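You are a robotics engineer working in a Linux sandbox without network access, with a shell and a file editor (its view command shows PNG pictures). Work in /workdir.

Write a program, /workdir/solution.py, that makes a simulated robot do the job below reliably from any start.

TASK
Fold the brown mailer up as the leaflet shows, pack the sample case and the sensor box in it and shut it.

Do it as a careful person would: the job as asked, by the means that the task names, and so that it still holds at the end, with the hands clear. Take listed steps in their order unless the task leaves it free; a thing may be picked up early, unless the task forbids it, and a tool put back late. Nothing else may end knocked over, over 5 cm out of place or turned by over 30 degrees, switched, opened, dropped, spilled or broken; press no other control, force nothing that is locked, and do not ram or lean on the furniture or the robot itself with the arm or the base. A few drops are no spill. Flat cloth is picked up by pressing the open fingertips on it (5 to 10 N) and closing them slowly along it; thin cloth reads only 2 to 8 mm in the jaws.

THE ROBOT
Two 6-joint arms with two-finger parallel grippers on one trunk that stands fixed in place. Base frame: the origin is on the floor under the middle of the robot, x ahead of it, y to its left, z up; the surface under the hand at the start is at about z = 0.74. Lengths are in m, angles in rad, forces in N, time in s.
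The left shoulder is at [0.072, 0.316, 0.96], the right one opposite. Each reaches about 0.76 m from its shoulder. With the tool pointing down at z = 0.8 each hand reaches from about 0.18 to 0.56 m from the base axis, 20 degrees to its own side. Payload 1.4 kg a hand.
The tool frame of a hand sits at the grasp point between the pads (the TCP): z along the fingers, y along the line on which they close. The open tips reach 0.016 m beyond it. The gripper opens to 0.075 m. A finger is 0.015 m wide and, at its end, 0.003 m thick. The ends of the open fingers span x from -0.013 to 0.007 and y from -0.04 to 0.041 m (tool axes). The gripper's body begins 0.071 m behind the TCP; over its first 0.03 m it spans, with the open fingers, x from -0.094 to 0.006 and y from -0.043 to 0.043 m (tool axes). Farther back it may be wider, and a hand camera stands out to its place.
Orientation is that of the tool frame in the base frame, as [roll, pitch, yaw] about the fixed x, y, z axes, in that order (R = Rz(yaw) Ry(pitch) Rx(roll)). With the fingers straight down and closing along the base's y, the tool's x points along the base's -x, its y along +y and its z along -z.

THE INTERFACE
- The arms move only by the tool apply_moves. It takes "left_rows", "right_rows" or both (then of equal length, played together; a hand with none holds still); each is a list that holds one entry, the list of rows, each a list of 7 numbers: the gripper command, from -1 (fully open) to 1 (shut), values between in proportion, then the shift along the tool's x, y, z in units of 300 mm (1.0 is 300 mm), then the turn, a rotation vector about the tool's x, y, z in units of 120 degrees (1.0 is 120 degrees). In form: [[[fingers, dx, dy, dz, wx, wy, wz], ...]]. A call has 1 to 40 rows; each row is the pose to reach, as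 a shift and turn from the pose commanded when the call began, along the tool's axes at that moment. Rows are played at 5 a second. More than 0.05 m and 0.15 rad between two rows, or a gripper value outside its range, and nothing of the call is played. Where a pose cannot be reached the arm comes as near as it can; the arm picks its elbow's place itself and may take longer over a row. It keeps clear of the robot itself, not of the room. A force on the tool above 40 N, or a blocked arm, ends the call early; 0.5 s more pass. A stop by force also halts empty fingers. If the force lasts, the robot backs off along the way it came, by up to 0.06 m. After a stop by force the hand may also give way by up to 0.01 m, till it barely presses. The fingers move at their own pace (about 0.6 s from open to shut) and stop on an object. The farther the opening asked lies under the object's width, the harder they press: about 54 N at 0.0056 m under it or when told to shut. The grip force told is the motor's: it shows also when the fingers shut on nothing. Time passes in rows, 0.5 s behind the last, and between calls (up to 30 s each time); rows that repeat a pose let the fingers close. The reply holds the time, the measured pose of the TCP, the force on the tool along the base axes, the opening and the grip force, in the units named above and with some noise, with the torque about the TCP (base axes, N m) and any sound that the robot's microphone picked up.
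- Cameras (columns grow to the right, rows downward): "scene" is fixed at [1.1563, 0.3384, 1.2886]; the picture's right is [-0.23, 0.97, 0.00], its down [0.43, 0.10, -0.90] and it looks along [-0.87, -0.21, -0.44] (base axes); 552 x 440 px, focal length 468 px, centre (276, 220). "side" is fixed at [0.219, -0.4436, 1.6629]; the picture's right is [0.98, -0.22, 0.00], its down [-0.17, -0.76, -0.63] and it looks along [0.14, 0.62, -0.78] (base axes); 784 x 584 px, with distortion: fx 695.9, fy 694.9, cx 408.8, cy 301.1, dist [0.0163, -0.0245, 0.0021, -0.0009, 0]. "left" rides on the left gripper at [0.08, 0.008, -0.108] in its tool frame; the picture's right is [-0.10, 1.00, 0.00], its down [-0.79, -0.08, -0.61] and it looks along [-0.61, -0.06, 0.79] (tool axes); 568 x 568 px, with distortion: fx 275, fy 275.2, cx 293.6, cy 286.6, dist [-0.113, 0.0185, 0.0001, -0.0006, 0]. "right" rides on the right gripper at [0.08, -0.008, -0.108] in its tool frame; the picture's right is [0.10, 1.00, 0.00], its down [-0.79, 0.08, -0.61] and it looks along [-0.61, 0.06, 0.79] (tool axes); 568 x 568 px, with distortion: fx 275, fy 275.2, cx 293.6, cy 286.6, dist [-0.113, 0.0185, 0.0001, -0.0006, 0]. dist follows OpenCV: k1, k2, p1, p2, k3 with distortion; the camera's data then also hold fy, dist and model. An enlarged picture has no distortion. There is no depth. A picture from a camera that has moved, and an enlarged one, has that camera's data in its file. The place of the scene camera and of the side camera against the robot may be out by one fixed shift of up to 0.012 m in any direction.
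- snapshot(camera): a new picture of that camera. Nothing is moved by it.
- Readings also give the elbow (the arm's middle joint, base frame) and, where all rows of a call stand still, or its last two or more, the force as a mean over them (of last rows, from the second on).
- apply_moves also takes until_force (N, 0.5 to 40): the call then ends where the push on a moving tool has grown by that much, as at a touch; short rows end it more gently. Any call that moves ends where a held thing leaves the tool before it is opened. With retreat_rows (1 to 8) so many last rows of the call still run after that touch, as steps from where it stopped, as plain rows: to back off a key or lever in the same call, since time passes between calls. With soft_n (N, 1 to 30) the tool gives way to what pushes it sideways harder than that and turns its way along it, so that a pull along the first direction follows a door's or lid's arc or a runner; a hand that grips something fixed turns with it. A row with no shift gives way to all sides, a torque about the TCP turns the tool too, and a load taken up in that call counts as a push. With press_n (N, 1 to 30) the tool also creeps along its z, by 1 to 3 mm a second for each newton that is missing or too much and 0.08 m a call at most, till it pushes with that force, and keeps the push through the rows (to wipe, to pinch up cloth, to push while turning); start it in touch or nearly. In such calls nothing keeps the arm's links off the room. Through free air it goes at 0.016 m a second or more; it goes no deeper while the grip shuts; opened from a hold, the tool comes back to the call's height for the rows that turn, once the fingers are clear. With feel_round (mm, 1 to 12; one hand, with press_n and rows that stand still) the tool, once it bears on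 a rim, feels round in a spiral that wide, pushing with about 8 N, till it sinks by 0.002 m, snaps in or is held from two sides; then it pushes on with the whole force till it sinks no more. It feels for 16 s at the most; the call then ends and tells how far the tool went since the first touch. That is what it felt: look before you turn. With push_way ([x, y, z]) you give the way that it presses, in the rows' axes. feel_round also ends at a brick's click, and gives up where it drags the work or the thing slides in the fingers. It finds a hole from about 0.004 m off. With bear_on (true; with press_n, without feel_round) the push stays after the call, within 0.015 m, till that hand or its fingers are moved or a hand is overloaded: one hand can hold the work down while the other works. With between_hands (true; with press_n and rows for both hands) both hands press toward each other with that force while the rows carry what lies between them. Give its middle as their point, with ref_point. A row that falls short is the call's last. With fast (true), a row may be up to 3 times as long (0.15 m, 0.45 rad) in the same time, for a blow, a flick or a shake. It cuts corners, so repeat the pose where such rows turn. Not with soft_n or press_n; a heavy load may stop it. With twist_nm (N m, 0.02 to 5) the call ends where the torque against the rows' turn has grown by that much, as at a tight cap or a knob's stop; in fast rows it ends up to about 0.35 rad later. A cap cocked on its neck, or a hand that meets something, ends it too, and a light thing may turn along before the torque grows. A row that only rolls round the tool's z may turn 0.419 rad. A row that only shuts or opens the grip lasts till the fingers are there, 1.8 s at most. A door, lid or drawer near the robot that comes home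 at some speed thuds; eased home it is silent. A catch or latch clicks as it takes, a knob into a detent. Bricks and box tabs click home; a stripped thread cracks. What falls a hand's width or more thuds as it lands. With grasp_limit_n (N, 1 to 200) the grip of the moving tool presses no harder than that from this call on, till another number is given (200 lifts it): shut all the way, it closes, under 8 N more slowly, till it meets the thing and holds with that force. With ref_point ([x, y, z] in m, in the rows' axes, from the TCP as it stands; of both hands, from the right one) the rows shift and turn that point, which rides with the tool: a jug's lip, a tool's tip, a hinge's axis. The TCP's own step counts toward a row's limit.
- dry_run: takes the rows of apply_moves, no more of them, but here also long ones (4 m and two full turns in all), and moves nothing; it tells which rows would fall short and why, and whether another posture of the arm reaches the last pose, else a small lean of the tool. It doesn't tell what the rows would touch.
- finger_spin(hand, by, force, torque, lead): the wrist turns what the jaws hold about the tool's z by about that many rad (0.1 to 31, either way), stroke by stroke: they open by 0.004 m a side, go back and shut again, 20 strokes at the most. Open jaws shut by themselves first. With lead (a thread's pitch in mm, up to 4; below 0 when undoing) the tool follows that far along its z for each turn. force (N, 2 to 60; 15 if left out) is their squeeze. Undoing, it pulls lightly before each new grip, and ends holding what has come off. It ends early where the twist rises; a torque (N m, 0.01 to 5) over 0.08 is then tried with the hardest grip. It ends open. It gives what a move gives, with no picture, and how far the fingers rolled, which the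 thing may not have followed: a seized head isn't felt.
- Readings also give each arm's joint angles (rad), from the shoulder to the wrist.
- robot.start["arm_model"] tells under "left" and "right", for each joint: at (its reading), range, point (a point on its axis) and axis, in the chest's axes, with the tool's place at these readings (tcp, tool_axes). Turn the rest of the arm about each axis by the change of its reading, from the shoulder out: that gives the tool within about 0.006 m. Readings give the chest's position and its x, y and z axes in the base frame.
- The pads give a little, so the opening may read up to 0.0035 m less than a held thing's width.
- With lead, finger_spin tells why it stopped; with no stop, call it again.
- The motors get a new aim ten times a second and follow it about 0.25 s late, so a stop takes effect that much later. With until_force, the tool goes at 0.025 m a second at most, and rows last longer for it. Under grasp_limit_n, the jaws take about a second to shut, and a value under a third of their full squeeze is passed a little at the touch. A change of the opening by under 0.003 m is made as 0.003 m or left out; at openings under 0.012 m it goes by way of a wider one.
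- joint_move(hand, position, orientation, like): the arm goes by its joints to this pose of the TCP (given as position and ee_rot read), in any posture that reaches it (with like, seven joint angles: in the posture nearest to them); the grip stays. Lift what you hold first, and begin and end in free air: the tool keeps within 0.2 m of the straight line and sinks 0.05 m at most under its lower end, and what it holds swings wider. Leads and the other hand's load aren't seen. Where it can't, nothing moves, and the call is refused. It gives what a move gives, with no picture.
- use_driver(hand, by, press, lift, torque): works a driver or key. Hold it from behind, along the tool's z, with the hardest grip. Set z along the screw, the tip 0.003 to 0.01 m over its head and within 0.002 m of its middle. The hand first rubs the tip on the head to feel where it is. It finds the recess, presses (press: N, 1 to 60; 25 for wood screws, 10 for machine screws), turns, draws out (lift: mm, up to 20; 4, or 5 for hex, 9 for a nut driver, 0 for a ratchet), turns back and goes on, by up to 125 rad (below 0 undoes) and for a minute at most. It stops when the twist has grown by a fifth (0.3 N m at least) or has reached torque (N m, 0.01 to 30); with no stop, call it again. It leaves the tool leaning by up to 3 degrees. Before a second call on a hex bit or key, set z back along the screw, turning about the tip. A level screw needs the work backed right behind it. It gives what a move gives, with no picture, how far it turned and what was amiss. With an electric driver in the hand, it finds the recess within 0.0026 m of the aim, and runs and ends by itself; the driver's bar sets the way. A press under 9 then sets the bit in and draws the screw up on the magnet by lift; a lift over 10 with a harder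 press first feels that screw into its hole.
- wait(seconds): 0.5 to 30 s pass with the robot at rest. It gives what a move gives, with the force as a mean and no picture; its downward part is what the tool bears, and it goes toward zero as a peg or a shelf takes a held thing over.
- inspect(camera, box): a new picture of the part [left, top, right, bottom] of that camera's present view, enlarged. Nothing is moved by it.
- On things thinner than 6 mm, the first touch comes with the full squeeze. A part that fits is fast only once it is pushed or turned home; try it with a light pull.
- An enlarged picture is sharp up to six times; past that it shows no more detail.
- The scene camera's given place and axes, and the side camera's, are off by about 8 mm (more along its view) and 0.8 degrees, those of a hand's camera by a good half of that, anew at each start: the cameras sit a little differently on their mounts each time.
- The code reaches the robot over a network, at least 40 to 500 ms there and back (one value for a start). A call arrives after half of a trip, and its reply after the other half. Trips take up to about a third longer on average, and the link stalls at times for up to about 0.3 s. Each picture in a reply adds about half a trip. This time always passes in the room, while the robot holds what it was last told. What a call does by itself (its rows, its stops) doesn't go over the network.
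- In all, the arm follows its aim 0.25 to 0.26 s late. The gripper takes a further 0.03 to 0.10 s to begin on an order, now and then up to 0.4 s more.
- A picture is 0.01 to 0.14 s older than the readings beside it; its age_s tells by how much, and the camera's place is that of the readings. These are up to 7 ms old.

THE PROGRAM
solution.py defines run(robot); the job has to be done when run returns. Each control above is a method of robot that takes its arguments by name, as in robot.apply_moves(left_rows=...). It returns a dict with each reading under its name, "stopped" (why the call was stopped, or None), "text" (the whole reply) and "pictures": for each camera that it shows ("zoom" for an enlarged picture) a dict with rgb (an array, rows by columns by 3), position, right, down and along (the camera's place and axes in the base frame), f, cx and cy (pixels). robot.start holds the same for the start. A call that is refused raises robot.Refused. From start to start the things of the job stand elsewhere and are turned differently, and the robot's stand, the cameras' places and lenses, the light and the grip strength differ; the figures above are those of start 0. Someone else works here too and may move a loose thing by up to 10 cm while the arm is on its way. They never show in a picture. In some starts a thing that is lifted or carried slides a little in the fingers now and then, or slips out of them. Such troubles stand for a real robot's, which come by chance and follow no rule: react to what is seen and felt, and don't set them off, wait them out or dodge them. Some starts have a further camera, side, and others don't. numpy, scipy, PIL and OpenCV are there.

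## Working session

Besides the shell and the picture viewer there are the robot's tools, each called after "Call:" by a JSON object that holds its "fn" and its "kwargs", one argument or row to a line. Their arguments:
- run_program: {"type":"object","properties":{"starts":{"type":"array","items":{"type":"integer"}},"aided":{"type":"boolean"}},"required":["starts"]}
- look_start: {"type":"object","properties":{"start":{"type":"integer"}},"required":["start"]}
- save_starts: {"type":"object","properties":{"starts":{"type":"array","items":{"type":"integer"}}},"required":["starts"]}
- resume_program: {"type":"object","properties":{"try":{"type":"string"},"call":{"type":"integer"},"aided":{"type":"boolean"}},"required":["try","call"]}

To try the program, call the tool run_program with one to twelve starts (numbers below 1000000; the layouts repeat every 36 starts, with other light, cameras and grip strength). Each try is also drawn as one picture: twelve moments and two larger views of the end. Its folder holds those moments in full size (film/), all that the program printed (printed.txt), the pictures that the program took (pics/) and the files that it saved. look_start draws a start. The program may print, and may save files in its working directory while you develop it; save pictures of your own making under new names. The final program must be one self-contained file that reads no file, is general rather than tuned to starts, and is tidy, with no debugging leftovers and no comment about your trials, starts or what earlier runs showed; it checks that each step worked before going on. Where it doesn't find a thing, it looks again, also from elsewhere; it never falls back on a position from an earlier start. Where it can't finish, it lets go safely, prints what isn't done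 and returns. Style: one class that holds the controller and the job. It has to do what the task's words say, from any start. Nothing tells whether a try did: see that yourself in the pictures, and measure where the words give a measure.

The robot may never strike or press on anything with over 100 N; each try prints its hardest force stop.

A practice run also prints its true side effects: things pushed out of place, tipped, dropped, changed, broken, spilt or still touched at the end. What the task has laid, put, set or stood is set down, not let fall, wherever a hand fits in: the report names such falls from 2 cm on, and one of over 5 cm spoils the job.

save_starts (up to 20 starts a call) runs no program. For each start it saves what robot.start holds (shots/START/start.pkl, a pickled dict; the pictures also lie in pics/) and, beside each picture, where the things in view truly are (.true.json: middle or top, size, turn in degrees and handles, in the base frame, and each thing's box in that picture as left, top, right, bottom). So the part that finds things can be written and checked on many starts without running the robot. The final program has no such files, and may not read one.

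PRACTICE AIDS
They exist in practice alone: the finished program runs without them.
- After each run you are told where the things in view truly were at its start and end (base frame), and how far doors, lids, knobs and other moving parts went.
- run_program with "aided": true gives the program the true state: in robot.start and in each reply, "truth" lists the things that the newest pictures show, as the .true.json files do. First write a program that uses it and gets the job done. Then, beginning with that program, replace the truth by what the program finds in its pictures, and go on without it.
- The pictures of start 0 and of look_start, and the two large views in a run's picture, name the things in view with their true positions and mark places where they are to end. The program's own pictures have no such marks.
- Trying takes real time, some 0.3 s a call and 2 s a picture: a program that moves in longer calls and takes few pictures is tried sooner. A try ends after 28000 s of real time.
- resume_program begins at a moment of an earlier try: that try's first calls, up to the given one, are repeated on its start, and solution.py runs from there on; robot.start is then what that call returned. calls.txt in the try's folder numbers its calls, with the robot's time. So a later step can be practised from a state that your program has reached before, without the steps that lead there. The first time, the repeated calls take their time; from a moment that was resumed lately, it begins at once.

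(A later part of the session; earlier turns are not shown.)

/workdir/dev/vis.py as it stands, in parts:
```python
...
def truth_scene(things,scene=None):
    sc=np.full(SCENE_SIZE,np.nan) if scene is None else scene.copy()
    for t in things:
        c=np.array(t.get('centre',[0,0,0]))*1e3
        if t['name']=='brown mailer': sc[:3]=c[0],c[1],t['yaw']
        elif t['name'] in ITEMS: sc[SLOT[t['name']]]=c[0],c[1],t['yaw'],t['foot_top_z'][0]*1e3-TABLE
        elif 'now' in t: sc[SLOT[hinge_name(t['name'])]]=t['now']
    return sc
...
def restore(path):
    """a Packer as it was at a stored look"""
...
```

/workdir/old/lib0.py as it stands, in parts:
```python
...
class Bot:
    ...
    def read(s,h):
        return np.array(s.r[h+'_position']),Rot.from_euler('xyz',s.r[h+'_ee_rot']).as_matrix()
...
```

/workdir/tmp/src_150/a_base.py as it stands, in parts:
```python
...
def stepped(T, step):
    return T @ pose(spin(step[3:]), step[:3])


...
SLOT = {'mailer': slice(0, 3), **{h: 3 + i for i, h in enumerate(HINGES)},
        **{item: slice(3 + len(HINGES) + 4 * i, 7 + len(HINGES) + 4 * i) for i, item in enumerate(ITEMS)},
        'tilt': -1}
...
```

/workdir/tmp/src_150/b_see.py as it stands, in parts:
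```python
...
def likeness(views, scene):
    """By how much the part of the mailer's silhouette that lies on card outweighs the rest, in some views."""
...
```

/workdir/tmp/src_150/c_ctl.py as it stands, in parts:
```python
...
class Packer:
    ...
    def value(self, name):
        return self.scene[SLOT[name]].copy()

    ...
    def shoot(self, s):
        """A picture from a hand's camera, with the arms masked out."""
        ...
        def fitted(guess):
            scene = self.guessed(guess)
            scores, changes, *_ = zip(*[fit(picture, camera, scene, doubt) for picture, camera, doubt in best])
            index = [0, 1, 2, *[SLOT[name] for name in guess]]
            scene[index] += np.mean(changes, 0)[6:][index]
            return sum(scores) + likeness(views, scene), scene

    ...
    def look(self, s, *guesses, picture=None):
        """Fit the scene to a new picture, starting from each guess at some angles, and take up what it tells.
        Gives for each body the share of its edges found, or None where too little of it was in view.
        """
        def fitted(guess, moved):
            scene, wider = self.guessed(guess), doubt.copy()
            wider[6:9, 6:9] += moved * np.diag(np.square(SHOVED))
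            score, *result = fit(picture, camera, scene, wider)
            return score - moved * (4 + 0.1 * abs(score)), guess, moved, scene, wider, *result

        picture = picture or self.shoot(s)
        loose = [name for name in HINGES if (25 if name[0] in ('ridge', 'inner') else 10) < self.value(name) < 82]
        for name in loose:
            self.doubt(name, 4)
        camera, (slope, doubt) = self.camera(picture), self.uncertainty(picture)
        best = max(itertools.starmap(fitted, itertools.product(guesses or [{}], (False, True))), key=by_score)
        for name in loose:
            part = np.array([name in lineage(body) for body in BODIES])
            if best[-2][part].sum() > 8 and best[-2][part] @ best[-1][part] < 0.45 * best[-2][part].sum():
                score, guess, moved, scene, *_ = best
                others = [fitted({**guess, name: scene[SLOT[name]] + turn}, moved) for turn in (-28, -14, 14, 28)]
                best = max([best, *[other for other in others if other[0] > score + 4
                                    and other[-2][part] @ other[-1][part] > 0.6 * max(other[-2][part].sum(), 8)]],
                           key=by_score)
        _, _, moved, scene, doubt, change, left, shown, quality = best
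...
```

```bash
cd /workdir; cat dev/ed.py; python3 - <<'Q'
p='/workdir/src/c_ctl.py'; t=open(p).read()
old="""        picture = picture or self.shoot(s)
        loose = ["""
new="""        def with_silhouette(result):
            score, _, _, scene, _, change, *_ = result
            return score + likeness([(picture, stepped(camera, change[:6]))], scene + change[6:]) / 4

        picture = picture or self.shoot(s)
        loose = ["""
assert t.count(old)==1; t=t.replace(old,new)
old="""        best = max(itertools.starmap(fitted, itertools.product(guesses or [{}], (False, True))), key=by_score)
"""
new="""        best = max((max(fitted(guess, False), fitted(guess, True), key=by_score) for guess in guesses or [{}]),
                   key=with_silhouette)
"""
assert t.count(old)==1; t=t.replace(old,new)
open(p,'w').write(t)
Q
cat > tmp/hyp4.py <<'Q'
import os,sys
exec(''.join(open(f'/workdir/src/{n}.py').read() for n in('a_base','b_see','c_ctl'))); exec(open('/workdir/dev/vis.py').read())
for f in ('150_start1068/looks/0181','137_start1104/looks/0104'):
    b,h,p=restore('/workdir/runs/'+f+'.pkl'); g=b.d['guesses']; tr=truth_scene(b.reply['truth'])
    seen=b.look(h,*g,picture=p); n=list(g[1])[0]; print(f,n,b.value(n),tr[SLOT[n]],seen['mailer'])
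Q
python3 tmp/hyp4.py; sh dev/final.sh; cat src/a_base.py
```

```text
def sub(p,*pairs):
    t=open(p).read()
    for a,b in zip(pairs[::2],pairs[1::2]):
        assert t.count(a)==1,(p,a,t.count(a)); t=t.replace(a,b)
    open(p,'w').write(t)
def cut(p,a,b,new):
    t=open(p).read(); i=t.index(a); j=t.index(b,i) if b else len(t); open(p,'w').write(t[:i]+new+t[j:])
A,B,C,D,E,W,F,G=('/workdir/src/'+n+'.py' for n in('a_base','b_see','c_ctl','d_job','e_fold','e_walls','f_pack','g_shut'))
150_start1068/looks/0181 ('outer', 1) 54.15733590758898 54.5 0.6348367079339362
137_start1104/looks/0104 ('front ear', 1) 64.87519045050374 67.8 0.7918142712920435
2337 solution.py
"""Fold the brown mailer, pack the sample case and the sensor box in it, and shut it.

Lengths are in mm and z counts from the table top. Hinge angles, yaws and leans are in degrees.
The mailer's frame lies in the middle of its floor, x to the right and y toward the lid.
A side s is +1 for the right hand or the mailer's right half, and -1 for the left.
"""
import contextlib
import itertools
import operator
import re

import cv2
import numpy as np

RIGHT, LEFT = 1, -1
SIDES = (RIGHT, LEFT)
NAME = {RIGHT: 'right', LEFT: 'left'}
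TABLE = 740.0
X, Y, Z = np.eye(3)
by_score = operator.itemgetter(0)


# ---------------------------------------------------------------- poses

def unit(v):
    v = np.asarray(v, float)
    return v / np.linalg.norm(v, axis=-1, keepdims=True)


def spin(vector):
    """Rotation matrix of a rotation vector (rad)."""
    return cv2.Rodrigues(np.asarray(vector, float))[0]


def about(axis, degrees):
    return spin(np.radians(degrees) * np.asarray(axis, float))


def spin_of(R):
    """Rotation vector (rad) of a rotation matrix."""
    v = np.array([R[2, 1] - R[1, 2], R[0, 2] - R[2, 0], R[1, 0] - R[0, 1]]) / 2
    return v if np.trace(R) > 2.999999 else cv2.Rodrigues(np.ascontiguousarray(R))[0].ravel()


def pose(R=np.eye(3), p=(0, 0, 0)):
    T = np.eye(4)
    T[:3, :3], T[:3, 3] = R, p
    return T


def planar(x, y, yaw, z=0):
    return pose(about(Z, yaw), (x, y, z))


def flat(T):
    """The x, y and yaw of a pose."""
    return np.r_[T[:2, 3], np.degrees(np.arctan2(T[1, 0], T[0, 0]))]


def carried(T, points):
    return np.asarray(points, float) @ T[:3, :3].T + T[:3, 3]


def between(A, B):
    """Shift and rotation vector from pose A to pose B, in A's axes."""
    return np.r_[A[:3, :3].T @ (B[:3, 3] - A[:3, 3]), spin_of(A[:3, :3].T @ B[:3, :3])]


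def stepped(T, step):
    return T @ pose(spin(step[3:]), step[:3])


def frame(z, x):
    """Tool axes with the fingers along z and the camera's side as near to x as can be."""
    z = unit(z)
    x = unit(np.asarray(x, float) - z * (z @ np.asarray(x)))
    return np.column_stack([x, np.cross(z, x), z])


def lean(camera, to_x=0, to_y=0):
    """Tool axes for fingers that point down, with the wrist leaning toward +x and +y."""
    return frame(-np.r_[np.tan(np.radians([to_x, to_y])), 1], camera)


def polar(degrees):
    return np.array([np.cos(np.radians(degrees)), np.sin(np.radians(degrees))])


def grid(*ranges):
    return np.array(list(itertools.product(*ranges)), float)


def wrapped(degrees, period=360):
    return (degrees + period / 2) % period - period / 2


# ---------------------------------------------------------------- the arms

JOINT_LOW = np.array([-2.583, -1.536, 0.035, -1.536, 0.035, -2.059])
JOINT_HIGH = np.array([3.019, 2.059, 3.054, 1.536, 3.107, 2.059])
JOINT_ZERO = np.array([0, 0, np.pi / 2, 0, np.pi / 2, 0])
JOINT_POINTS = np.array([[0, 0, 0], [20, 0, 0], [20, 0, 264], [265, 0, 324], [339, 0, 324], [339, 0, 324]])
SHOULDER = {s: np.array([60, -300 * s, 960 - TABLE]) for s in SIDES}
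STIFFNESS = np.array([80, 80, 80, 10, 10, 10.0])
FRICTION = np.radians([0.28, 1.25, 0.85, 0.7, 0.75, 0.68])
OPEN = 75.0
TIP = np.array([0, 0, 16.0])

# What the motors do not read, as mean and spread: joint offsets, sag per N m, backlash, shift and
# turn of the shoulder, link lengths, shift and turn of the camera on its mount.
FLAW_MEAN = np.r_[0, 0.015, 0, 0.02, 0, 0, 0, 0.0003, 0.0002, 0.01, 0.006, 0,
                  np.radians([0.19, 0.08, 0.05, 0.08, 0.15, 0.12]), 5, 0, -4, 0, -0.016, 0, -2, -1, -3, 0, np.zeros(6)]
FLAW_SPREAD = np.r_[0.012, 0.015, 0.015, 0.045, 0.04, 0.05, 1e-5, 6e-4, 6e-4, 0.002, 0.002, 1e-5,
                    [7e-4] * 6, 20, 15, 10, [0.005] * 3, [2.5] * 4, 3.2, 3.2, 6, [0.006] * 3]


def forward(s, q):
    """Tool pose, and the point and axis of each joint, at joint angles q."""
    T, points, axes = pose(p=SHOULDER[s]), [], []
    for point, axis, angle in zip(JOINT_POINTS, (s * Z, Y, Y, Y, -s * Z, s * X), q - JOINT_ZERO):
        points.append(carried(T, point))
        axes.append(T[:3, :3] @ axis)
        R = spin(axis * angle)
        T = T @ pose(R, point - R @ point)
    return T @ pose(np.column_stack([-Z, Y, X]), [505.3, 0, 280]), np.array(points), np.array(axes)


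def inverse(s, T):
    """Joint angles for a tool pose, limits unheeded; beyond its reach the arm comes out nearly straight."""
    wrist = carried(T, [-44, 0, -166.3]) - SHOULDER[s]
    azimuth = np.arctan2(wrist[1], wrist[0])
    R = spin(-azimuth * Z) @ T[:3, :3]
    swing, pitch = np.arcsin(np.clip(R[1, 2], -1, 1)), np.arctan2(-R[2, 2], R[0, 2])
    out, up = np.hypot(*wrist[:2]) - 20 - 74 * np.cos(pitch), wrist[2] + 74 * np.sin(pitch)
    span = min(np.hypot(out, up), 512)
    out, up = span * unit([out, up])
    upper = np.arctan2(out, up) - np.arccos(np.clip((264 ** 2 + span ** 2 - 245 ** 2 - 60 ** 2) / (528 * span), -1, 1))
    fore = np.arctan2(264 * np.cos(upper) - up, out - 264 * np.sin(upper)) + np.arctan2(60, 245)
    x = (spin(pitch * Y) @ spin(swing * Z)).T @ R[:, 0]
    return np.array([s * azimuth, upper, fore - upper + np.pi / 2, pitch - fore, np.pi / 2 - s * swing,
                     s * np.arctan2(x[1], -x[2])])


def leeway(q):
    """Distance (rad) of the joint angles from their limits, and of the elbow from straight."""
    return min((q - JOINT_LOW).min(), (JOINT_HIGH - q).min(), (q[2] - 0.5) / 2)


def limited(q, margin=0.01):
    return np.clip(q, JOINT_LOW + margin, JOINT_HIGH - margin)


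def torques(points, axes, at, force):
    return np.cross(axes, at - points) @ force / 1000


def actual(s, flaws, q, heading, push):
    """Where the tool truly is when the motors read q, last went along `heading` and push with a force."""
    T, points, axes = forward(s, q)
    masses = np.array([1.47, 0.98, 0.46, 0.35, 0.6])
    centres = np.array([points[1:3].mean(0), points[2:4].mean(0), points[4], points[4], carried(T, [-44, 0, -100])])
    levers = np.cross(axes[:, None], centres - points[:, None])[..., 2] * np.triu(np.ones((6, 6)))[:, 1:]
    load = -9.81e-3 * levers @ masses - torques(points, axes, T[:3, 3], push)
    T, points, axes = forward(s, q + flaws[:6] + flaws[6:12] * load - flaws[12:18] * heading)
    T[:3, 3] += flaws[24:28] @ np.vstack([unit(np.diff(points[1:5], axis=0)), axes[1]]) - SHOULDER[s]
    return pose(spin(flaws[21:24]), SHOULDER[s] + flaws[18:21]) @ T


HAND_BALLS = np.array([*np.linspace([-44, 0, -100, 29], [-44, 0, -180, 30], 5), [-86, 0, -98, 16],
                       *[[x, y, -76, 15] for x in (-84, -58, -32, -7) for y in (-30, -10, 10, 30)],
                       *np.linspace([0, 0, -124, 6], [64, 0, -124, 6], 5), [84, 0, -122, 18]])
FINGER_BALLS = np.array([[0, 1.5, 13, 3.5], [-4, 2, 4, 5], [-1, 4, -10, 7], [-18, 4, -10, 7], [-3, 7, -28, 9],
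                         [-20, 7, -28, 9], [-37, 7, -28, 9], [-6, 12, -53, 13], [-30, 12, -53, 13],
                         [-55, 12, -53, 13], [-84, 12, -60, 13]])
BEAM_BALLS = grid((50, 115), range(-360, 361, 40), [835 - TABLE], [50])
LINK_BALLS, WRIST_BALLS = 15, 20


def balls(s, q, gap):
    """The arm as balls (x, y, z, radius), from the shoulder to the fingers."""
    T, (_, shoulder, elbow, wrist, swivel, _), (_, pin, *_) = forward(s, q)
    ahead, neck = spin(pin * np.arctan2(60, 245)) @ unit(wrist - elbow), unit(swivel - wrist)
    over, out = np.cross(ahead, pin), np.cross(neck, pin)
    arm = [*np.linspace(np.r_[shoulder, 40], np.r_[elbow, 35], 7), np.r_[elbow + 18 * pin, 40],
           np.r_[elbow - 18 * pin, 40], np.r_[elbow + 55 * over + 40 * ahead, 42],
           *np.linspace(np.r_[elbow + 60 * over + 80 * ahead, 30], np.r_[wrist - 40 * ahead, 30], 5),
           np.r_[wrist + 8 * pin, 37], np.r_[wrist - 8 * pin, 37], np.r_[wrist + 20 * neck + 50 * out, 30],
           np.r_[swivel + 55 * out, 34], np.r_[swivel + 80 * out, 34]]
    finger = FINGER_BALLS + [0, gap / 2, 0, 0]
    hand = np.vstack([HAND_BALLS, finger, finger * [1, -1, 1, 1]])
    return np.vstack([arm, np.c_[carried(T, hand[:, :3]), hand[:, 3]]])


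def apart(A, B):
    return np.linalg.norm(A[:, None, :3] - B[:, :3], axis=2) - A[:, 3:] - B[:, 3]


def from_body(s, arm):
    """Room between an arm's wrist and hand and the robot's beam and its own upper arm."""
    outer = arm[LINK_BALLS:]
    d = np.c_[outer[:, 0] - 160, abs(outer[:, 1]) - 450, abs(outer[:, 2] + TABLE - 835) - 42]
    beam = np.linalg.norm(np.maximum(d, 0), axis=1) + np.minimum(d.max(1), 0) - outer[:, 3]
    own = np.vstack([arm[:5], np.r_[SHOULDER[s] - 70 * Z, 50], np.r_[SHOULDER[s] - 30 * Z, 50]])
    return min(beam.min(), apart(own, arm[WRIST_BALLS:]).min())


def from_table(T):
    """Room between the table and the body and camera of a hand at a tool pose."""
    return (carried(T, HAND_BALLS[:, :3])[:, 2] - HAND_BALLS[:, 3]).min()


def from_arm(A, B):
    """Room between two arms; the links must keep farther off than the hands."""
    room = apart(A, B)
    room[:LINK_BALLS] -= 30
    room[LINK_BALLS:, :LINK_BALLS] -= 30
    return room.min()


# ---------------------------------------------------------------- the mailer and its contents

def blank():
    """The panels as (parent, point on the hinge, direction away from it, outline), lying flat."""
    def whole(half):
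        return half + [(-x, y) for x, y in half[::-1] if x]

    panels = {
        'floor': (None, (0, 0), (0, 1), whole([(108.3, -66.5), (108.3, 66.5)])),
        'front': ('floor', (0, -66.5), (0, -1), whole([(105, -66.5), (105, -130), (10, -130), (7.2, -122.5),
                                                       (0, -119.5)])),
        'back': ('floor', (0, 66.5), (0, 1), whole([(105, 66.5), (105, 131.4)])),
        'lid': ('back', (0, 131.4), (0, 1), whole([(97, 131.4), (97, 261.3)])),
        'flap': ('lid', (0, 261.3), (0, 1), whole([(92.3, 261.3), (92.3, 299), (90.5, 308), (84, 316), (72, 319.5)]))}
    ear = [(105, 69), (163, 69.5), (167, 73.5), (167, 112), (141.5, 126), (105, 127.5)]
    inner = [(180, 63.3), (242, 60.3), (242, 47), (245, 46), (245, 24), (242, 23)]
    for s in SIDES:
        for name, parent, hinge, outline in (
                ('front ear', 'front', 105, [(x, -y) for x, y in ear]), ('back ear', 'back', 105, ear),
                ('outer', 'floor', 108.3, [(108.3, 67.3), (173.2, 67.3), (173.2, -67.3), (108.3, -67.3)]),
                ('ridge', ('outer', s), 173.2, [(173.2, 63.3), (180, 63.3), (180, -63.3), (173.2, -63.3)]),
                ('inner', ('ridge', s), 180, inner + [(x, -y) for x, y in inner[::-1]]),
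                ('wing', 'lid', 97, [(97, 133), (117, 139.5), (135, 160), (152.5, 188), (152.5, 234.5), (97, 253.5)])):
            panels[name, s] = (parent, (s * hinge, 0), (s, 0), [(s * x, y) for x, y in outline])
    return panels


CARD = 3.0
PANELS = blank()
HINGES = list(PANELS)[1:]
ITEMS = {'sample case': (120, 56, 15.0), 'sensor box': (100, 45, 20.0)}
BODIES = [*PANELS, *ITEMS]
# The scene is one vector: the mailer's x, y and yaw, its hinge angles, each item's x, y, yaw and z,
# and how far the mailer has tipped onto its lid.
SLOT = {'mailer': slice(0, 3), **{h: 3 + i for i, h in enumerate(HINGES)},
        **{item: slice(3 + len(HINGES) + 4 * i, 7 + len(HINGES) + 4 * i) for i, item in enumerate(ITEMS)},
        'tilt': -1}
SCENE_SIZE = 4 + len(HINGES) + 4 * len(ITEMS)


def folded(name, angles):
    """Pose of a panel in the mailer's frame at the given hinge angles (flat where none is given)."""
    parent = PANELS[name][0]
    return np.eye(4) if parent is None else folded(parent, angles) @ hinged(name, angles.get(name, 0))


def lineage(body):
    """A body and the panels that it hangs on."""
    return [body, *lineage(PANELS[body][0])] if body in HINGES else [body]


def side_wall(s, outer, fold):
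    """Hinge angles of a side wall whose ridge and inner half are folded alike."""
    return {('outer', s): outer, ('ridge', s): fold, ('inner', s): fold}


def hinged(name, angle):
    _, (x, y), (u, v), _ = PANELS[name]
    R, pivot = about((v, -u, 0), angle), np.array([x, y, CARD / 2])
    return pose(R, pivot - R @ pivot)


def placed(scene):
    """Poses of all bodies in the base frame."""
    poses = {'floor': planar(*scene[:3]) @ hinged('back', -scene[SLOT['tilt']])}
    for name in HINGES:
        poses[name] = poses[PANELS[name][0]] @ hinged(name, scene[SLOT[name]])
    return np.array([*poses.values(), *[planar(*scene[SLOT[item]]) for item in ITEMS]])


def solids():
    """Each body as a convex set of planes, and points along its edges (body, point, way, shift to the other face)."""
    planes, edges = np.tile([0, 0, 1, -1e3], (len(BODIES), 14, 1)), []

    def trace(body, corners, z, across):
        for a, b in zip(corners[:-1], corners[1:]):
            n = int(round(np.linalg.norm(b - a) / 5))
            edges.extend([body, *(a + (b - a) * (k + 0.5) / n), z, *unit(b - a), 0, across] for k in range(n))

    for body, name in enumerate(BODIES):
        if name in ITEMS:
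            outline, height = np.array([[1, 1], [-1, 1], [-1, -1], [1, -1]]) * ITEMS[name][:2] / 2, ITEMS[name][2]
        else:
            outline, height = np.array(PANELS[name][3], float), CARD
        hull = cv2.convexHull(outline.astype('f4'))[:, 0].astype(float)
        normals = unit((np.roll(hull, -1, 0) - hull) @ [[0, -1], [1, 0]])
        planes[body, :len(hull) + 2] = [[0, 0, -1, 0], [0, 0, 1, -height],
                                        *np.c_[normals, 0 * hull[:, 0], -(normals * hull).sum(1)]]
        for z in (0, height):
            trace(body, np.vstack([outline, outline[:1]]), z, height - 2 * z)
        if name in HINGES:
            _, point, away, _ = PANELS[name]
            trace(body, outline[abs((outline - point) @ away) < 0.1] + np.multiply(away, CARD / 2), CARD, -CARD)
    return planes, np.array(edges)


PLANES, EDGES = solids()
OUTLINE = EDGES[(EDGES[:, 0] < len(PANELS)) & (EDGES[:, 3] == 0), 1:4][::4]
FACES = [np.c_[outline, np.full(len(outline), CARD / 2)] for *_, outline in PANELS.values()]
PIVOT = np.array([0, 60, 0])
RIM = np.array([(s * x, y, s * u, v) for s in SIDES for x, y, u, v in (
    (40, -130, 0, -1), (85, -130, 0, -1), (220, -61, 0, -1), (245, -35, 1, 0), (245, 35, 1, 0), (220, 61, 0, 1),
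    (152.5, 210, 1, 0), (92.3, 285, 1, 0), (55, 319.5, 0, 1))])
WINGS = [('wing', s) for s in SIDES]
TOP = ['lid', 'flap', *WINGS]
EARS = [(name, s) for s in SIDES for name in ('back ear', 'front ear')]
SIDE_WALLS = [(name, s) for s in SIDES for name in ('outer', 'ridge', 'inner')]
TRAY = {'front': 89.3, 'back': 89.3, **dict.fromkeys(EARS, 89.6),
        **{(name, s): angle for s in SIDES for name, angle in (('outer', 89.6), ('ridge', 94), ('inner', 86))}}
# The ways in which the loose folds can come to rest, group by group. A lowered lid has its wings between the walls.
LIDS = [*itertools.product((0, 12), (0, 23, 45, 72), (0, 18, 36, 55)),
        *itertools.product((28, 38, 48, 58, 68), (45, 58, 72), [88]), (75, 90, 89), (90, 90, 89)]
FOLDS = [[{'back': angle, 'tilt': 0} for angle in range(0, 91, 18)] + [{'back': a, 'tilt': a} for a in (15, 25, 35)],
         [{'front': angle} for angle in range(0, 91, 18)],
         [{'lid': lid, 'flap': flap, **dict.fromkeys(WINGS, wing)} for lid, flap, wing in LIDS],
         *[[side_wall(s, *angles) for angles in ((0, 0), (23, 0), (48, 9), (48, 27), (48, 54), (90, 90))]
           for s in SIDES],
         *[[{ear: angle} for angle in range(0, 91, 18)] for ear in EARS]]
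# Panels that are creased while the blank lies flat: a point on the hinge, how far out the edge is,
# the radius, tilt and end of the finger's sweep, the push on the edge, and the angle that the panel springs back to.
CREASES = {(name, s): (np.array([s * x, y, 0]), *stroke) for s in SIDES for name, x, y, stroke in (
    ('back ear', 105, 92, (62, 48, 25, 135, 6.5, 66)), ('front ear', 105, -92, (62, 48, 25, 135, 6.5, 66)),
    ('outer', 108, 0, (134, 108, 40, 124, 8, 51)))}


def footprint(item, T):
    """The x and y of the corners of an item at a pose, and of the middles of its long sides."""
    return carried(T, grid((-1, 0, 1), (-1, 1), [0]) * ITEMS[item] / 2)[:, :2]


def from_things(arm, poses):
    """Room between the balls of an arm and each body."""
    local = np.einsum('bij,bni->bnj', poses[:, :3, :3], arm[:, :3] - poses[:, None, :3, 3])
    d = local @ PLANES[..., :3].transpose(0, 2, 1) + PLANES[:, None, :, 3]
    faces, rim = d[..., :2].max(2), d[..., 2:].max(2)
    return (np.hypot(np.maximum(faces, 0), np.maximum(rim, 0)) - arm[:, 3]).min(1)
```

```bash
cd /workdir; awk 'length>120{print FILENAME": "FNR": "length}' solution.py; grep -nE 'self\.(note|rep|peek|tell|mishap)\b|truth|pickle|open\(|TODO|start [0-9]' solution.py; python3 - <<'Q'
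import ast,re,collections
t=open('/workdir/solution.py').read(); tree=ast.parse(t)
words=collections.Counter(re.findall(r'[A-Za-z_]\w*',t))
for n in ast.walk(tree):
    if isinstance(n,(ast.FunctionDef,ast.ClassDef)) and words[n.name]<2: print('unused def',n.name)
for n in tree.body:
    if isinstance(n,ast.Assign):
        for m in ast.walk(n.targets[0]):
            if isinstance(m,ast.Name) and words[m.id]<2: print('unused const',m.id)
for f in ast.walk(tree):
    if isinstance(f,ast.FunctionDef):
        st={m.id for m in ast.walk(f) if isinstance(m,ast.Name) and isinstance(m.ctx,ast.Store)}|{a.arg for a in f.args.args}
        ld={m.id for m in ast.walk(f) if isinstance(m,ast.Name) and isinstance(m.ctx,ast.Load)}
        if st-ld-{'_','self'}: print('unused local',f.name,st-ld-{'_','self'})
Q
python3 -c "import solution; print('imports fine')"; grep -n -B1 -A1 '^$' solution.py | head -0; tail -8 solution.py; cp solution.py tmp/final_151.py; cp -r src tmp/src_151
```

```text
unused def run
unused def __init__
imports fine
        except (RuntimeError, self.robot.Refused) as mishap:
            print(f'Stopped: {mishap}. Still to do:', ', '.join(what for what, *_ in steps) + '.')
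            with contextlib.suppress(RuntimeError, self.robot.Refused):
                self.let_go()


def run(robot):
    Packer(robot).work()
```

Call:
{"fn": "run_program", "kwargs": {
  "starts": [251,252,253,254,255,256,257,258,259,260,261,262],
  "aided": false
}}

```text
start 251: the program ran to its end; ended at 974 s after 408 calls; force stops 0; side effects: none; picture: runs/151_start251/film.png
truly, at the start (base frame, m): brown mailer middle [0.27, 0.041, 0.741], turned -77.0 degrees; sample case middle [0.529, 0.268, 0.749], turned 15.0 degrees; brown mailer inside top [0.274, 0.042, 0.743], turned -77.0 degrees; sensor box middle [0.283, -0.339, 0.75], turned 29.0 degrees; brown mailer right inner wall middle [0.318, -0.165, 0.741], turned to 0.0 degrees (shut 90.0, open 0.0); brown mailer right wall top middle [0.31, -0.131, 0.741], turned to 0.0 degrees (shut 90.0, open 0.0); brown mailer right outer wall middle [0.302, -0.096, 0.741], turned to 0.0 degrees (shut 90.0, open 0.0); brown mailer right back ear middle [0.396, -0.068, 0.741], turned to 0.0 degrees (shut 90.0, open 0.0); brown mailer right front ear middle [0.205, -0.112, 0.741], turned to -0.0 degrees (shut 90.0, open 0.0); brown mailer right lid wing middle [0.49, -0.033, 0.741], turned to 0.0 degrees (shut 90.0, open 0.0); brown mailer back wall middle [0.367, 0.064, 0.741], turned to -0.0 degrees (shut 90.0, open 0.0); brown mailer front wall middle [0.174, 0.019, 0.741], turned to 0.0 degrees (shut 90.0, open 0.0); brown mailer lid middle [0.462, 0.085, 0.741], turned to -0.0 degrees (shut 90.0, open 0.0); brown mailer left inner wall middle [0.223, 0.248, 0.741], turned to 0.0 degrees (shut 90.0, open 0.0); brown mailer left wall top middle [0.231, 0.214, 0.741], turned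 to 0.0 degrees (shut 90.0, open 0.0); brown mailer left back ear middle [0.335, 0.195, 0.741], turned to 0.0 degrees (shut 90.0, open 0.0)
truly, at the end (base frame, m): brown mailer middle [0.399, -0.006, 0.741], turned -87.0 degrees; sample case middle [0.384, -0.014, 0.752], turned -84.0 degrees; brown mailer inside top [0.403, -0.006, 0.743], turned -87.0 degrees; sensor box middle [0.437, -0.012, 0.753], turned 94.0 degrees; brown mailer right wall top middle [0.405, -0.111, 0.806], turned to 93.5 degrees (shut 90.0, open 0.0); brown mailer left wall top middle [0.392, 0.099, 0.806], turned to 92.9 degrees (shut 90.0, open 0.0); brown mailer right outer wall middle [0.405, -0.114, 0.774], turned to 89.6 degrees (shut 90.0, open 0.0); brown mailer right front ear middle [0.368, -0.113, 0.773], turned to 89.6 degrees (shut 90.0, open 0.0); brown mailer right lid wing middle [0.404, -0.103, 0.78], turned to 89.1 degrees (shut 90.0, open 0.0); brown mailer right inner wall middle [0.405, -0.107, 0.774], turned to 85.9 degrees (shut 90.0, open 0.0); brown mailer left outer wall middle [0.392, 0.102, 0.774], turned to 89.6 degrees (shut 90.0, open 0.0); brown mailer right back ear middle [0.441, -0.109, 0.772], turned to 89.6 degrees (shut 90.0, open 0.0); brown mailer left lid wing middle [0.393, 0.091, 0.78], turned to 89.1 degrees (shut 90.0, open 0.0); brown mailer left front ear middle [0.355, 0.097, 0.773], turned to 89.6 degrees (shut 90.0, open 0.0); brown mailer left inner wall middle [0.393, 0.095, 0.774], turned to 86.4 degrees (shut 90.0, open 0.0); brown mailer left back ear middle [0.428, 0.101, 0.772], turned to 89.6 degrees (shut 90.0, open 0.0)
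truly, parts that move: brown mailer right inner wall turns from 90 (shut) to 0 (open) degrees: 0 at the start, 0 to 104 on the way, 85.9 at the end; brown mailer right wall top turns from 90 (shut) to 0 (open) degrees: 0 at the start, 0 to 99.6 on the way, 93.5 at the end; brown mailer right outer wall turns from 90 (shut) to 0 (open) degrees: 0 at the start, 0 to 109.8 on the way, 89.6 at the end; brown mailer right back ear turns from 90 (shut) to 0 (open) degrees: 0 at the start, 0 to 128.2 on the way, 89.6 at the end; brown mailer right front ear turns from 90 (shut) to 0 (open) degrees: -0 at the start, -0 to 132 on the way, 89.6 at the end; brown mailer right lid wing turns from 90 (shut) to 0 (open) degrees: 0 at the start, 0 to 94.1 on the way, 89.1 at the end; brown mailer back wall turns from 90 (shut) to 0 (open) degrees: -0 at the start, -0.3 to 91.2 on the way, 91.2 at the end; brown mailer front wall turns from 90 (shut) to 0 (open) degrees: 0 at the start, 0 to 92 on the way, 89.2 at the end
The mailer is folded, packed and shut.

start 252: the program ran to its end; ended at 980 s after 433 calls; force stops 0; side effects: none; picture: runs/151_start252/film.png
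truly, at the start (base frame, m): brown mailer middle [0.276, 0.125, 0.741], turned -59.0 degrees; sample case middle [0.415, 0.515, 0.749], turned 140.0 degrees; brown mailer inside top [0.279, 0.127, 0.743], turned -59.0 degrees; sensor box middle [0.397, -0.258, 0.75], turned -43.0 degrees; brown mailer right front ear middle [0.262, -0.041, 0.741], turned to -0.0 degrees (shut 90.0, open 0.0); brown mailer right outer wall middle [0.349, 0.004, 0.741], turned to 0.0 degrees (shut 90.0, open 0.0); brown mailer right wall top middle [0.367, -0.027, 0.741], turned to 0.0 degrees (shut 90.0, open 0.0); brown mailer right inner wall middle [0.385, -0.057, 0.741], turned to 0.0 degrees (shut 90.0, open 0.0); brown mailer front wall middle [0.191, 0.074, 0.741], turned to 0.0 degrees (shut 90.0, open 0.0); brown mailer right back ear middle [0.429, 0.06, 0.741], turned to 0.0 degrees (shut 90.0, open 0.0); brown mailer back wall middle [0.361, 0.176, 0.741], turned to -0.0 degrees (shut 90.0, open 0.0); brown mailer left inner wall middle [0.166, 0.307, 0.741], turned to 0.0 degrees (shut 90.0, open 0.0); brown mailer left front ear middle [0.122, 0.19, 0.741], turned to -0.0 degrees (shut 90.0, open 0.0); brown mailer left wall top middle [0.184, 0.276, 0.741], turned to 0.0 degrees (shut 90.0, open 0.0); brown mailer left back ear middle [0.29, 0.291, 0.741], turned to 0.0 degrees (shut 90.0, open 0.0); brown mailer left outer wall middle [0.203, 0.246, 0.741], turned to 0.0 degrees (shut 90.0, open 0.0)
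truly, at the end (base frame, m): brown mailer middle [0.396, -0.005, 0.741], turned -88.0 degrees; brown mailer inside top [0.4, -0.005, 0.743], turned -88.0 degrees; sensor box middle [0.433, -0.003, 0.753], turned 93.0 degrees; brown mailer right wall top middle [0.4, -0.11, 0.806], turned to 93.5 degrees (shut 90.0, open 0.0); brown mailer left wall top middle [0.393, 0.1, 0.806], turned to 93.0 degrees (shut 90.0, open 0.0); brown mailer right outer wall middle [0.4, -0.113, 0.774], turned to 89.6 degrees (shut 90.0, open 0.0); brown mailer right front ear middle [0.363, -0.111, 0.773], turned to 89.6 degrees (shut 90.0, open 0.0); brown mailer right lid wing middle [0.399, -0.102, 0.78], turned to 89.1 degrees (shut 90.0, open 0.0); brown mailer left outer wall middle [0.393, 0.104, 0.774], turned to 89.6 degrees (shut 90.0, open 0.0); brown mailer right inner wall middle [0.4, -0.106, 0.774], turned to 85.9 degrees (shut 90.0, open 0.0); brown mailer left lid wing middle [0.393, 0.092, 0.78], turned to 89.1 degrees (shut 90.0, open 0.0); brown mailer left inner wall middle [0.393, 0.096, 0.774], turned to 86.4 degrees (shut 90.0, open 0.0); brown mailer right back ear middle [0.436, -0.109, 0.772], turned to 89.6 degrees (shut 90.0, open 0.0); brown mailer left back ear middle [0.429, 0.101, 0.772], turned to 89.6 degrees (shut 90.0, open 0.0); brown mailer lid middle [0.397, -0.005, 0.804], turned to 90.9 degrees (shut 90.0, open 0.0); brown mailer front wall middle [0.329, -0.007, 0.774], turned to 89.2 degrees (shut 90.0, open 0.0)
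truly, parts that move: brown mailer right front ear turns from 90 (shut) to 0 (open) degrees: -0 at the start, -0 to 133.5 on the way, 89.6 at the end; brown mailer right outer wall turns from 90 (shut) to 0 (open) degrees: 0 at the start, 0 to 110.5 on the way, 89.6 at the end; brown mailer right wall top turns from 90 (shut) to 0 (open) degrees: 0 at the start, 0 to 99.7 on the way, 93.5 at the end; brown mailer right inner wall turns from 90 (shut) to 0 (open) degrees: 0 at the start, 0 to 108.7 on the way, 85.9 at the end; brown mailer front wall turns from 90 (shut) to 0 (open) degrees: 0 at the start, 0 to 92 on the way, 89.2 at the end; brown mailer right back ear turns from 90 (shut) to 0 (open) degrees: 0 at the start, 0 to 130.7 on the way, 89.6 at the end; brown mailer back wall turns from 90 (shut) to 0 (open) degrees: -0 at the start, -0.4 to 91.8 on the way, 91.2 at the end; brown mailer left inner wall turns from 90 (shut) to 0 (open) degrees: 0 at the start, 0 to 110.1 on the way, 86.4 at the end
Trying again to pack the things: the sensor box slipped out.
The mailer is folded, packed and shut.

start 253: the program ran to its end; ended at 857 s after 390 calls; force stops 0; side effects: none; picture: runs/151_start253/film.png
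truly, at the start (base frame, m): brown mailer middle [0.411, 0.107, 0.741], turned 25.0 degrees; sample case middle [0.464, 0.479, 0.749], turned -102.0 degrees; brown mailer inside top [0.41, 0.11, 0.743], turned 25.0 degrees; sensor box middle [0.478, -0.228, 0.75], turned -177.0 degrees; brown mailer back wall middle [0.369, 0.196, 0.741], turned to -0.0 degrees (shut 90.0, open 0.0); brown mailer lid middle [0.327, 0.284, 0.741], turned to 0.0 degrees (shut 90.0, open 0.0); brown mailer left back ear middle [0.248, 0.137, 0.741], turned to 0.0 degrees (shut 90.0, open 0.0); brown mailer left lid wing middle [0.217, 0.233, 0.741], turned to 0.0 degrees (shut 90.0, open 0.0); brown mailer right lid wing middle [0.436, 0.337, 0.741], turned to 0.0 degrees (shut 90.0, open 0.0); brown mailer tuck flap middle [0.287, 0.369, 0.741], turned to -0.0 degrees (shut 90.0, open 0.0); brown mailer right back ear middle [0.491, 0.253, 0.741], turned to 0.0 degrees (shut 90.0, open 0.0); brown mailer left outer wall middle [0.284, 0.046, 0.741], turned to 0.0 degrees (shut 90.0, open 0.0); brown mailer left wall top middle [0.252, 0.03, 0.741], turned to 0.0 degrees (shut 90.0, open 0.0); brown mailer right outer wall middle [0.539, 0.167, 0.741], turned to 0.0 degrees (shut 90.0, open 0.0); brown mailer left inner wall middle [0.22, 0.015, 0.741], turned to 0.0 degrees (shut 90.0, open 0.0); brown mailer front wall middle [0.454, 0.017, 0.741], turned to 0.0 degrees (shut 90.0, open 0.0)
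truly, at the end (base frame, m): brown mailer middle [0.404, -0.001, 0.741], turned -89.0 degrees; sample case middle [0.389, -0.005, 0.752], turned 93.0 degrees; brown mailer inside top [0.408, -0.001, 0.743], turned -89.0 degrees; sensor box middle [0.443, -0.006, 0.753], turned -88.0 degrees; brown mailer right wall top middle [0.406, -0.107, 0.806], turned to 93.0 degrees (shut 90.0, open 0.0); brown mailer left wall top middle [0.402, 0.104, 0.806], turned to 93.0 degrees (shut 90.0, open 0.0); brown mailer right outer wall middle [0.407, -0.11, 0.774], turned to 89.6 degrees (shut 90.0, open 0.0); brown mailer left outer wall middle [0.402, 0.107, 0.774], turned to 89.6 degrees (shut 90.0, open 0.0); brown mailer right front ear middle [0.37, -0.107, 0.773], turned to 89.6 degrees (shut 90.0, open 0.0); brown mailer left front ear middle [0.365, 0.103, 0.773], turned to 89.6 degrees (shut 90.0, open 0.0); brown mailer right lid wing middle [0.406, -0.099, 0.78], turned to 89.1 degrees (shut 90.0, open 0.0); brown mailer left lid wing middle [0.402, 0.096, 0.78], turned to 89.1 degrees (shut 90.0, open 0.0); brown mailer right inner wall middle [0.406, -0.103, 0.774], turned to 86.3 degrees (shut 90.0, open 0.0); brown mailer left inner wall middle [0.402, 0.1, 0.774], turned to 86.4 degrees (shut 90.0, open 0.0); brown mailer left back ear middle [0.438, 0.104, 0.772], turned to 89.6 degrees (shut 90.0, open 0.0); brown mailer right back ear middle [0.442, -0.106, 0.772], turned to 89.6 degrees (shut 90.0, open 0.0)
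truly, parts that move: brown mailer back wall turns from 90 (shut) to 0 (open) degrees: -0 at the start, -0 to 92 on the way, 91.2 at the end; brown mailer lid turns from 90 (shut) to 0 (open) degrees: 0 at the start, -0.6 to 90.9 on the way, 90.9 at the end; brown mailer left back ear turns from 90 (shut) to 0 (open) degrees: 0 at the start, 0 to 129.5 on the way, 89.6 at the end; brown mailer left lid wing turns from 90 (shut) to 0 (open) degrees: 0 at the start, -0.6 to 95.3 on the way, 89.1 at the end; brown mailer right lid wing turns from 90 (shut) to 0 (open) degrees: 0 at the start, -0.4 to 92.7 on the way, 89.1 at the end; brown mailer tuck flap turns from 90 (shut) to 0 (open) degrees: -0 at the start, -0 to 130.1 on the way, 88.7 at the end; brown mailer right back ear turns from 90 (shut) to 0 (open) degrees: 0 at the start, 0 to 129.8 on the way, 89.6 at the end; brown mailer left outer wall turns from 90 (shut) to 0 (open) degrees: 0 at the start, 0 to 109.5 on the way, 89.6 at the end
The mailer is folded, packed and shut.

start 254: the program ran to its end; ended at 819 s after 363 calls; force stops 1, the hardest at 40 N; side effects: none; picture: runs/151_start254/film.png
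truly, at the start (base frame, m): brown mailer middle [0.328, 0.041, 0.741], turned -80.0 degrees; sample case middle [0.575, 0.309, 0.749], turned 44.0 degrees; brown mailer inside top [0.332, 0.042, 0.743], turned -80.0 degrees; sensor box middle [0.513, -0.152, 0.75], turned -106.0 degrees; brown mailer left inner wall middle [0.29, 0.25, 0.741], turned to 0.0 degrees (shut 90.0, open 0.0); brown mailer right inner wall middle [0.366, -0.167, 0.741], turned to 0.0 degrees (shut 90.0, open 0.0); brown mailer left wall top middle [0.296, 0.215, 0.741], turned to 0.0 degrees (shut 90.0, open 0.0); brown mailer right wall top middle [0.36, -0.133, 0.741], turned to 0.0 degrees (shut 90.0, open 0.0); brown mailer left outer wall middle [0.302, 0.18, 0.741], turned to 0.0 degrees (shut 90.0, open 0.0); brown mailer right front ear middle [0.256, -0.109, 0.741], turned to -0.0 degrees (shut 90.0, open 0.0); brown mailer left front ear middle [0.207, 0.156, 0.741], turned to -0.0 degrees (shut 90.0, open 0.0); brown mailer right outer wall middle [0.353, -0.097, 0.741], turned to 0.0 degrees (shut 90.0, open 0.0); brown mailer left back ear middle [0.4, 0.192, 0.741], turned to 0.0 degrees (shut 90.0, open 0.0)
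truly, at the end (base frame, m): brown mailer middle [0.358, -0.015, 0.78], turned -88.0 degrees; sample case middle [0.454, 0.39, 0.749], turned 29.0 degrees; brown mailer inside top [0.362, -0.015, 0.779], turned -88.0 degrees; sensor box middle [0.456, -0.396, 0.75], turned -120.0 degrees; brown mailer left inner wall middle [0.37, 0.191, 0.808], turned to 10.8 degrees (shut 90.0, open 0.0); brown mailer right wall top middle [0.395, -0.165, 0.823], turned to 33.7 degrees (shut 90.0, open 0.0); brown mailer right inner wall middle [0.406, -0.139, 0.841], turned to 62.1 degrees (shut 90.0, open 0.0); brown mailer right front ear middle [0.336, -0.13, 0.851], turned to 73.7 degrees (shut 90.0, open 0.0); brown mailer left wall top middle [0.361, 0.16, 0.795], turned to 3.2 degrees (shut 90.0, open 0.0); brown mailer left front ear middle [0.326, 0.1, 0.851], turned to 66.6 degrees (shut 90.0, open 0.0); brown mailer right outer wall middle [0.378, -0.144, 0.8], turned to 49.2 degrees (shut 90.0, open 0.0); brown mailer left outer wall middle [0.357, 0.125, 0.787], turned to 15.0 degrees (shut 90.0, open 0.0); brown mailer right back ear middle [0.448, -0.129, 0.769], turned to 65.2 degrees (shut 90.0, open 0.0); brown mailer left back ear middle [0.439, 0.107, 0.768], turned to 62.9 degrees (shut 90.0, open 0.0); brown mailer front wall middle [0.303, -0.018, 0.851], turned to 52.4 degrees (shut 90.0, open 0.0); brown mailer left lid wing middle [0.539, 0.114, 0.742], turned to -0.0 degrees (shut 90.0, open 0.0)
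truly, parts that move: brown mailer left inner wall turns from 90 (shut) to 0 (open) degrees: 0 at the start, 0 to 30.1 on the way, 10.8 at the end; brown mailer right inner wall turns from 90 (shut) to 0 (open) degrees: 0 at the start, 0 to 109.8 on the way, 62.1 at the end; brown mailer left wall top turns from 90 (shut) to 0 (open) degrees: 0 at the start, 0 to 17.1 on the way, 3.2 at the end; brown mailer right wall top turns from 90 (shut) to 0 (open) degrees: 0 at the start, 0 to 98 on the way, 33.7 at the end; brown mailer left outer wall turns from 90 (shut) to 0 (open) degrees: 0 at the start, 0 to 108.8 on the way, 15 at the end; brown mailer right front ear turns from 90 (shut) to 0 (open) degrees: -0 at the start, -0 to 131.5 on the way, 73.7 at the end; brown mailer left front ear turns from 90 (shut) to 0 (open) degrees: -0 at the start, -0 to 131.1 on the way, 66.6 at the end; brown mailer right outer wall turns from 90 (shut) to 0 (open) degrees: 0 at the start, 0 to 109.4 on the way, 49.2 at the end
Trying again to fold the mailer up: a hand met something: stopped in row 2 (right hand): the force on the tool passed its limit at 40 N (the readings are from after the stop); the commanded pose is now the measured one.
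Trying again to fold the mailer up: the mailer is not where it was.
Trying again to fold the mailer up: the blank is out of reach.
Stopped: the blank is out of reach. Still to do: fold the mailer up, pack the things, shut the lid.

start 255: the program ran to its end; ended at 1032 s after 402 calls; force stops 0; side effects: none; picture: runs/151_start255/film.png
truly, at the start (base frame, m): brown mailer middle [0.397, 0.145, 0.741], turned 21.0 degrees; sample case middle [0.482, 0.516, 0.749], turned 35.0 degrees; brown mailer inside top [0.396, 0.148, 0.743], turned 21.0 degrees; sensor box middle [0.437, -0.248, 0.75], turned -94.0 degrees; brown mailer tuck flap middle [0.292, 0.415, 0.741], turned to -0.0 degrees (shut 90.0, open 0.0); brown mailer lid middle [0.326, 0.328, 0.741], turned to 0.0 degrees (shut 90.0, open 0.0); brown mailer left lid wing middle [0.212, 0.285, 0.741], turned to 0.0 degrees (shut 90.0, open 0.0); brown mailer right lid wing middle [0.438, 0.373, 0.741], turned to 0.0 degrees (shut 90.0, open 0.0); brown mailer back wall middle [0.361, 0.237, 0.741], turned to -0.0 degrees (shut 90.0, open 0.0); brown mailer left back ear middle [0.236, 0.187, 0.741], turned to 0.0 degrees (shut 90.0, open 0.0); brown mailer left front ear middle [0.307, 0.004, 0.741], turned to -0.0 degrees (shut 90.0, open 0.0); brown mailer right back ear middle [0.487, 0.285, 0.741], turned to 0.0 degrees (shut 90.0, open 0.0)
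truly, at the end (base frame, m): brown mailer middle [0.398, -0.005, 0.741], turned -88.0 degrees; sample case middle [0.385, -0.026, 0.752], turned -86.0 degrees; brown mailer inside top [0.402, -0.004, 0.743], turned -88.0 degrees; sensor box middle [0.437, -0.018, 0.753], turned -86.0 degrees; brown mailer right wall top middle [0.401, -0.11, 0.806], turned to 93.5 degrees (shut 90.0, open 0.0); brown mailer left wall top middle [0.395, 0.101, 0.806], turned to 92.9 degrees (shut 90.0, open 0.0); brown mailer right outer wall middle [0.401, -0.113, 0.774], turned to 89.6 degrees (shut 90.0, open 0.0); brown mailer right front ear middle [0.364, -0.111, 0.773], turned to 89.6 degrees (shut 90.0, open 0.0); brown mailer right lid wing middle [0.401, -0.102, 0.78], turned to 89.1 degrees (shut 90.0, open 0.0); brown mailer right inner wall middle [0.401, -0.106, 0.774], turned to 85.9 degrees (shut 90.0, open 0.0); brown mailer left outer wall middle [0.395, 0.104, 0.774], turned to 89.6 degrees (shut 90.0, open 0.0); brown mailer right back ear middle [0.437, -0.109, 0.772], turned to 89.6 degrees (shut 90.0, open 0.0); brown mailer left lid wing middle [0.395, 0.093, 0.78], turned to 89.1 degrees (shut 90.0, open 0.0); brown mailer left front ear middle [0.358, 0.099, 0.773], turned to 89.6 degrees (shut 90.0, open 0.0); brown mailer left inner wall middle [0.395, 0.097, 0.774], turned to 86.4 degrees (shut 90.0, open 0.0); brown mailer left back ear middle [0.431, 0.101, 0.772], turned to 89.6 degrees (shut 90.0, open 0.0)
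truly, parts that move: brown mailer tuck flap turns from 90 (shut) to 0 (open) degrees: -0 at the start, -0.6 to 127.9 on the way, 88.8 at the end; brown mailer lid turns from 90 (shut) to 0 (open) degrees: 0 at the start, -1.1 to 90.9 on the way, 90.9 at the end; brown mailer left lid wing turns from 90 (shut) to 0 (open) degrees: 0 at the start, 0 to 95 on the way, 89.1 at the end; brown mailer right lid wing turns from 90 (shut) to 0 (open) degrees: 0 at the start, -0.9 to 92.5 on the way, 89.1 at the end; brown mailer back wall turns from 90 (shut) to 0 (open) degrees: -0 at the start, -0.1 to 92 on the way, 91.2 at the end; brown mailer left back ear turns from 90 (shut) to 0 (open) degrees: 0 at the start, 0 to 126.6 on the way, 89.6 at the end; brown mailer left front ear turns from 90 (shut) to 0 (open) degrees: -0 at the start, -0 to 132.2 on the way, 89.6 at the end; brown mailer right back ear turns from 90 (shut) to 0 (open) degrees: 0 at the start, 0 to 128.3 on the way, 89.6 at the end
The mailer is folded, packed and shut.

start 256: the program ran to its end; ended at 868 s after 378 calls; force stops 0; side effects: none; picture: runs/151_start256/film.png
truly, at the start (base frame, m): brown mailer middle [0.467, 0.094, 0.741], turned -165.0 degrees; sample case middle [0.374, 0.407, 0.749], turned -57.0 degrees; brown mailer inside top [0.468, 0.09, 0.743], turned -165.0 degrees; sensor box middle [0.461, -0.361, 0.75], turned 82.0 degrees; brown mailer right front ear middle [0.311, 0.153, 0.741], turned to -0.0 degrees (shut 90.0, open 0.0); brown mailer front wall middle [0.441, 0.189, 0.741], turned to 0.0 degrees (shut 90.0, open 0.0); brown mailer right outer wall middle [0.331, 0.057, 0.741], turned to -0.0 degrees (shut 90.0, open 0.0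); brown mailer right wall top middle [0.296, 0.048, 0.741], turned to -0.0 degrees (shut 90.0, open 0.0); brown mailer right inner wall middle [0.262, 0.038, 0.741], turned to -0.0 degrees (shut 90.0, open 0.0); brown mailer right back ear middle [0.362, -0.036, 0.741], turned to 0.0 degrees (shut 90.0, open 0.0); brown mailer left front ear middle [0.572, 0.223, 0.741], turned to -0.0 degrees (shut 90.0, open 0.0); brown mailer back wall middle [0.492, -0.002, 0.741], turned to -0.0 degrees (shut 90.0, open 0.0); brown mailer left outer wall middle [0.603, 0.13, 0.741], turned to 0.0 degrees (shut 90.0, open 0.0); brown mailer left wall top middle [0.637, 0.14, 0.741], turned to 0.0 degrees (shut 90.0, open 0.0); brown mailer left back ear middle [0.622, 0.034, 0.741], turned to 0.0 degrees (shut 90.0, open 0.0); brown mailer right lid wing middle [0.401, -0.129, 0.741], turned to 0.0 degrees (shut 90.0, open 0.0)
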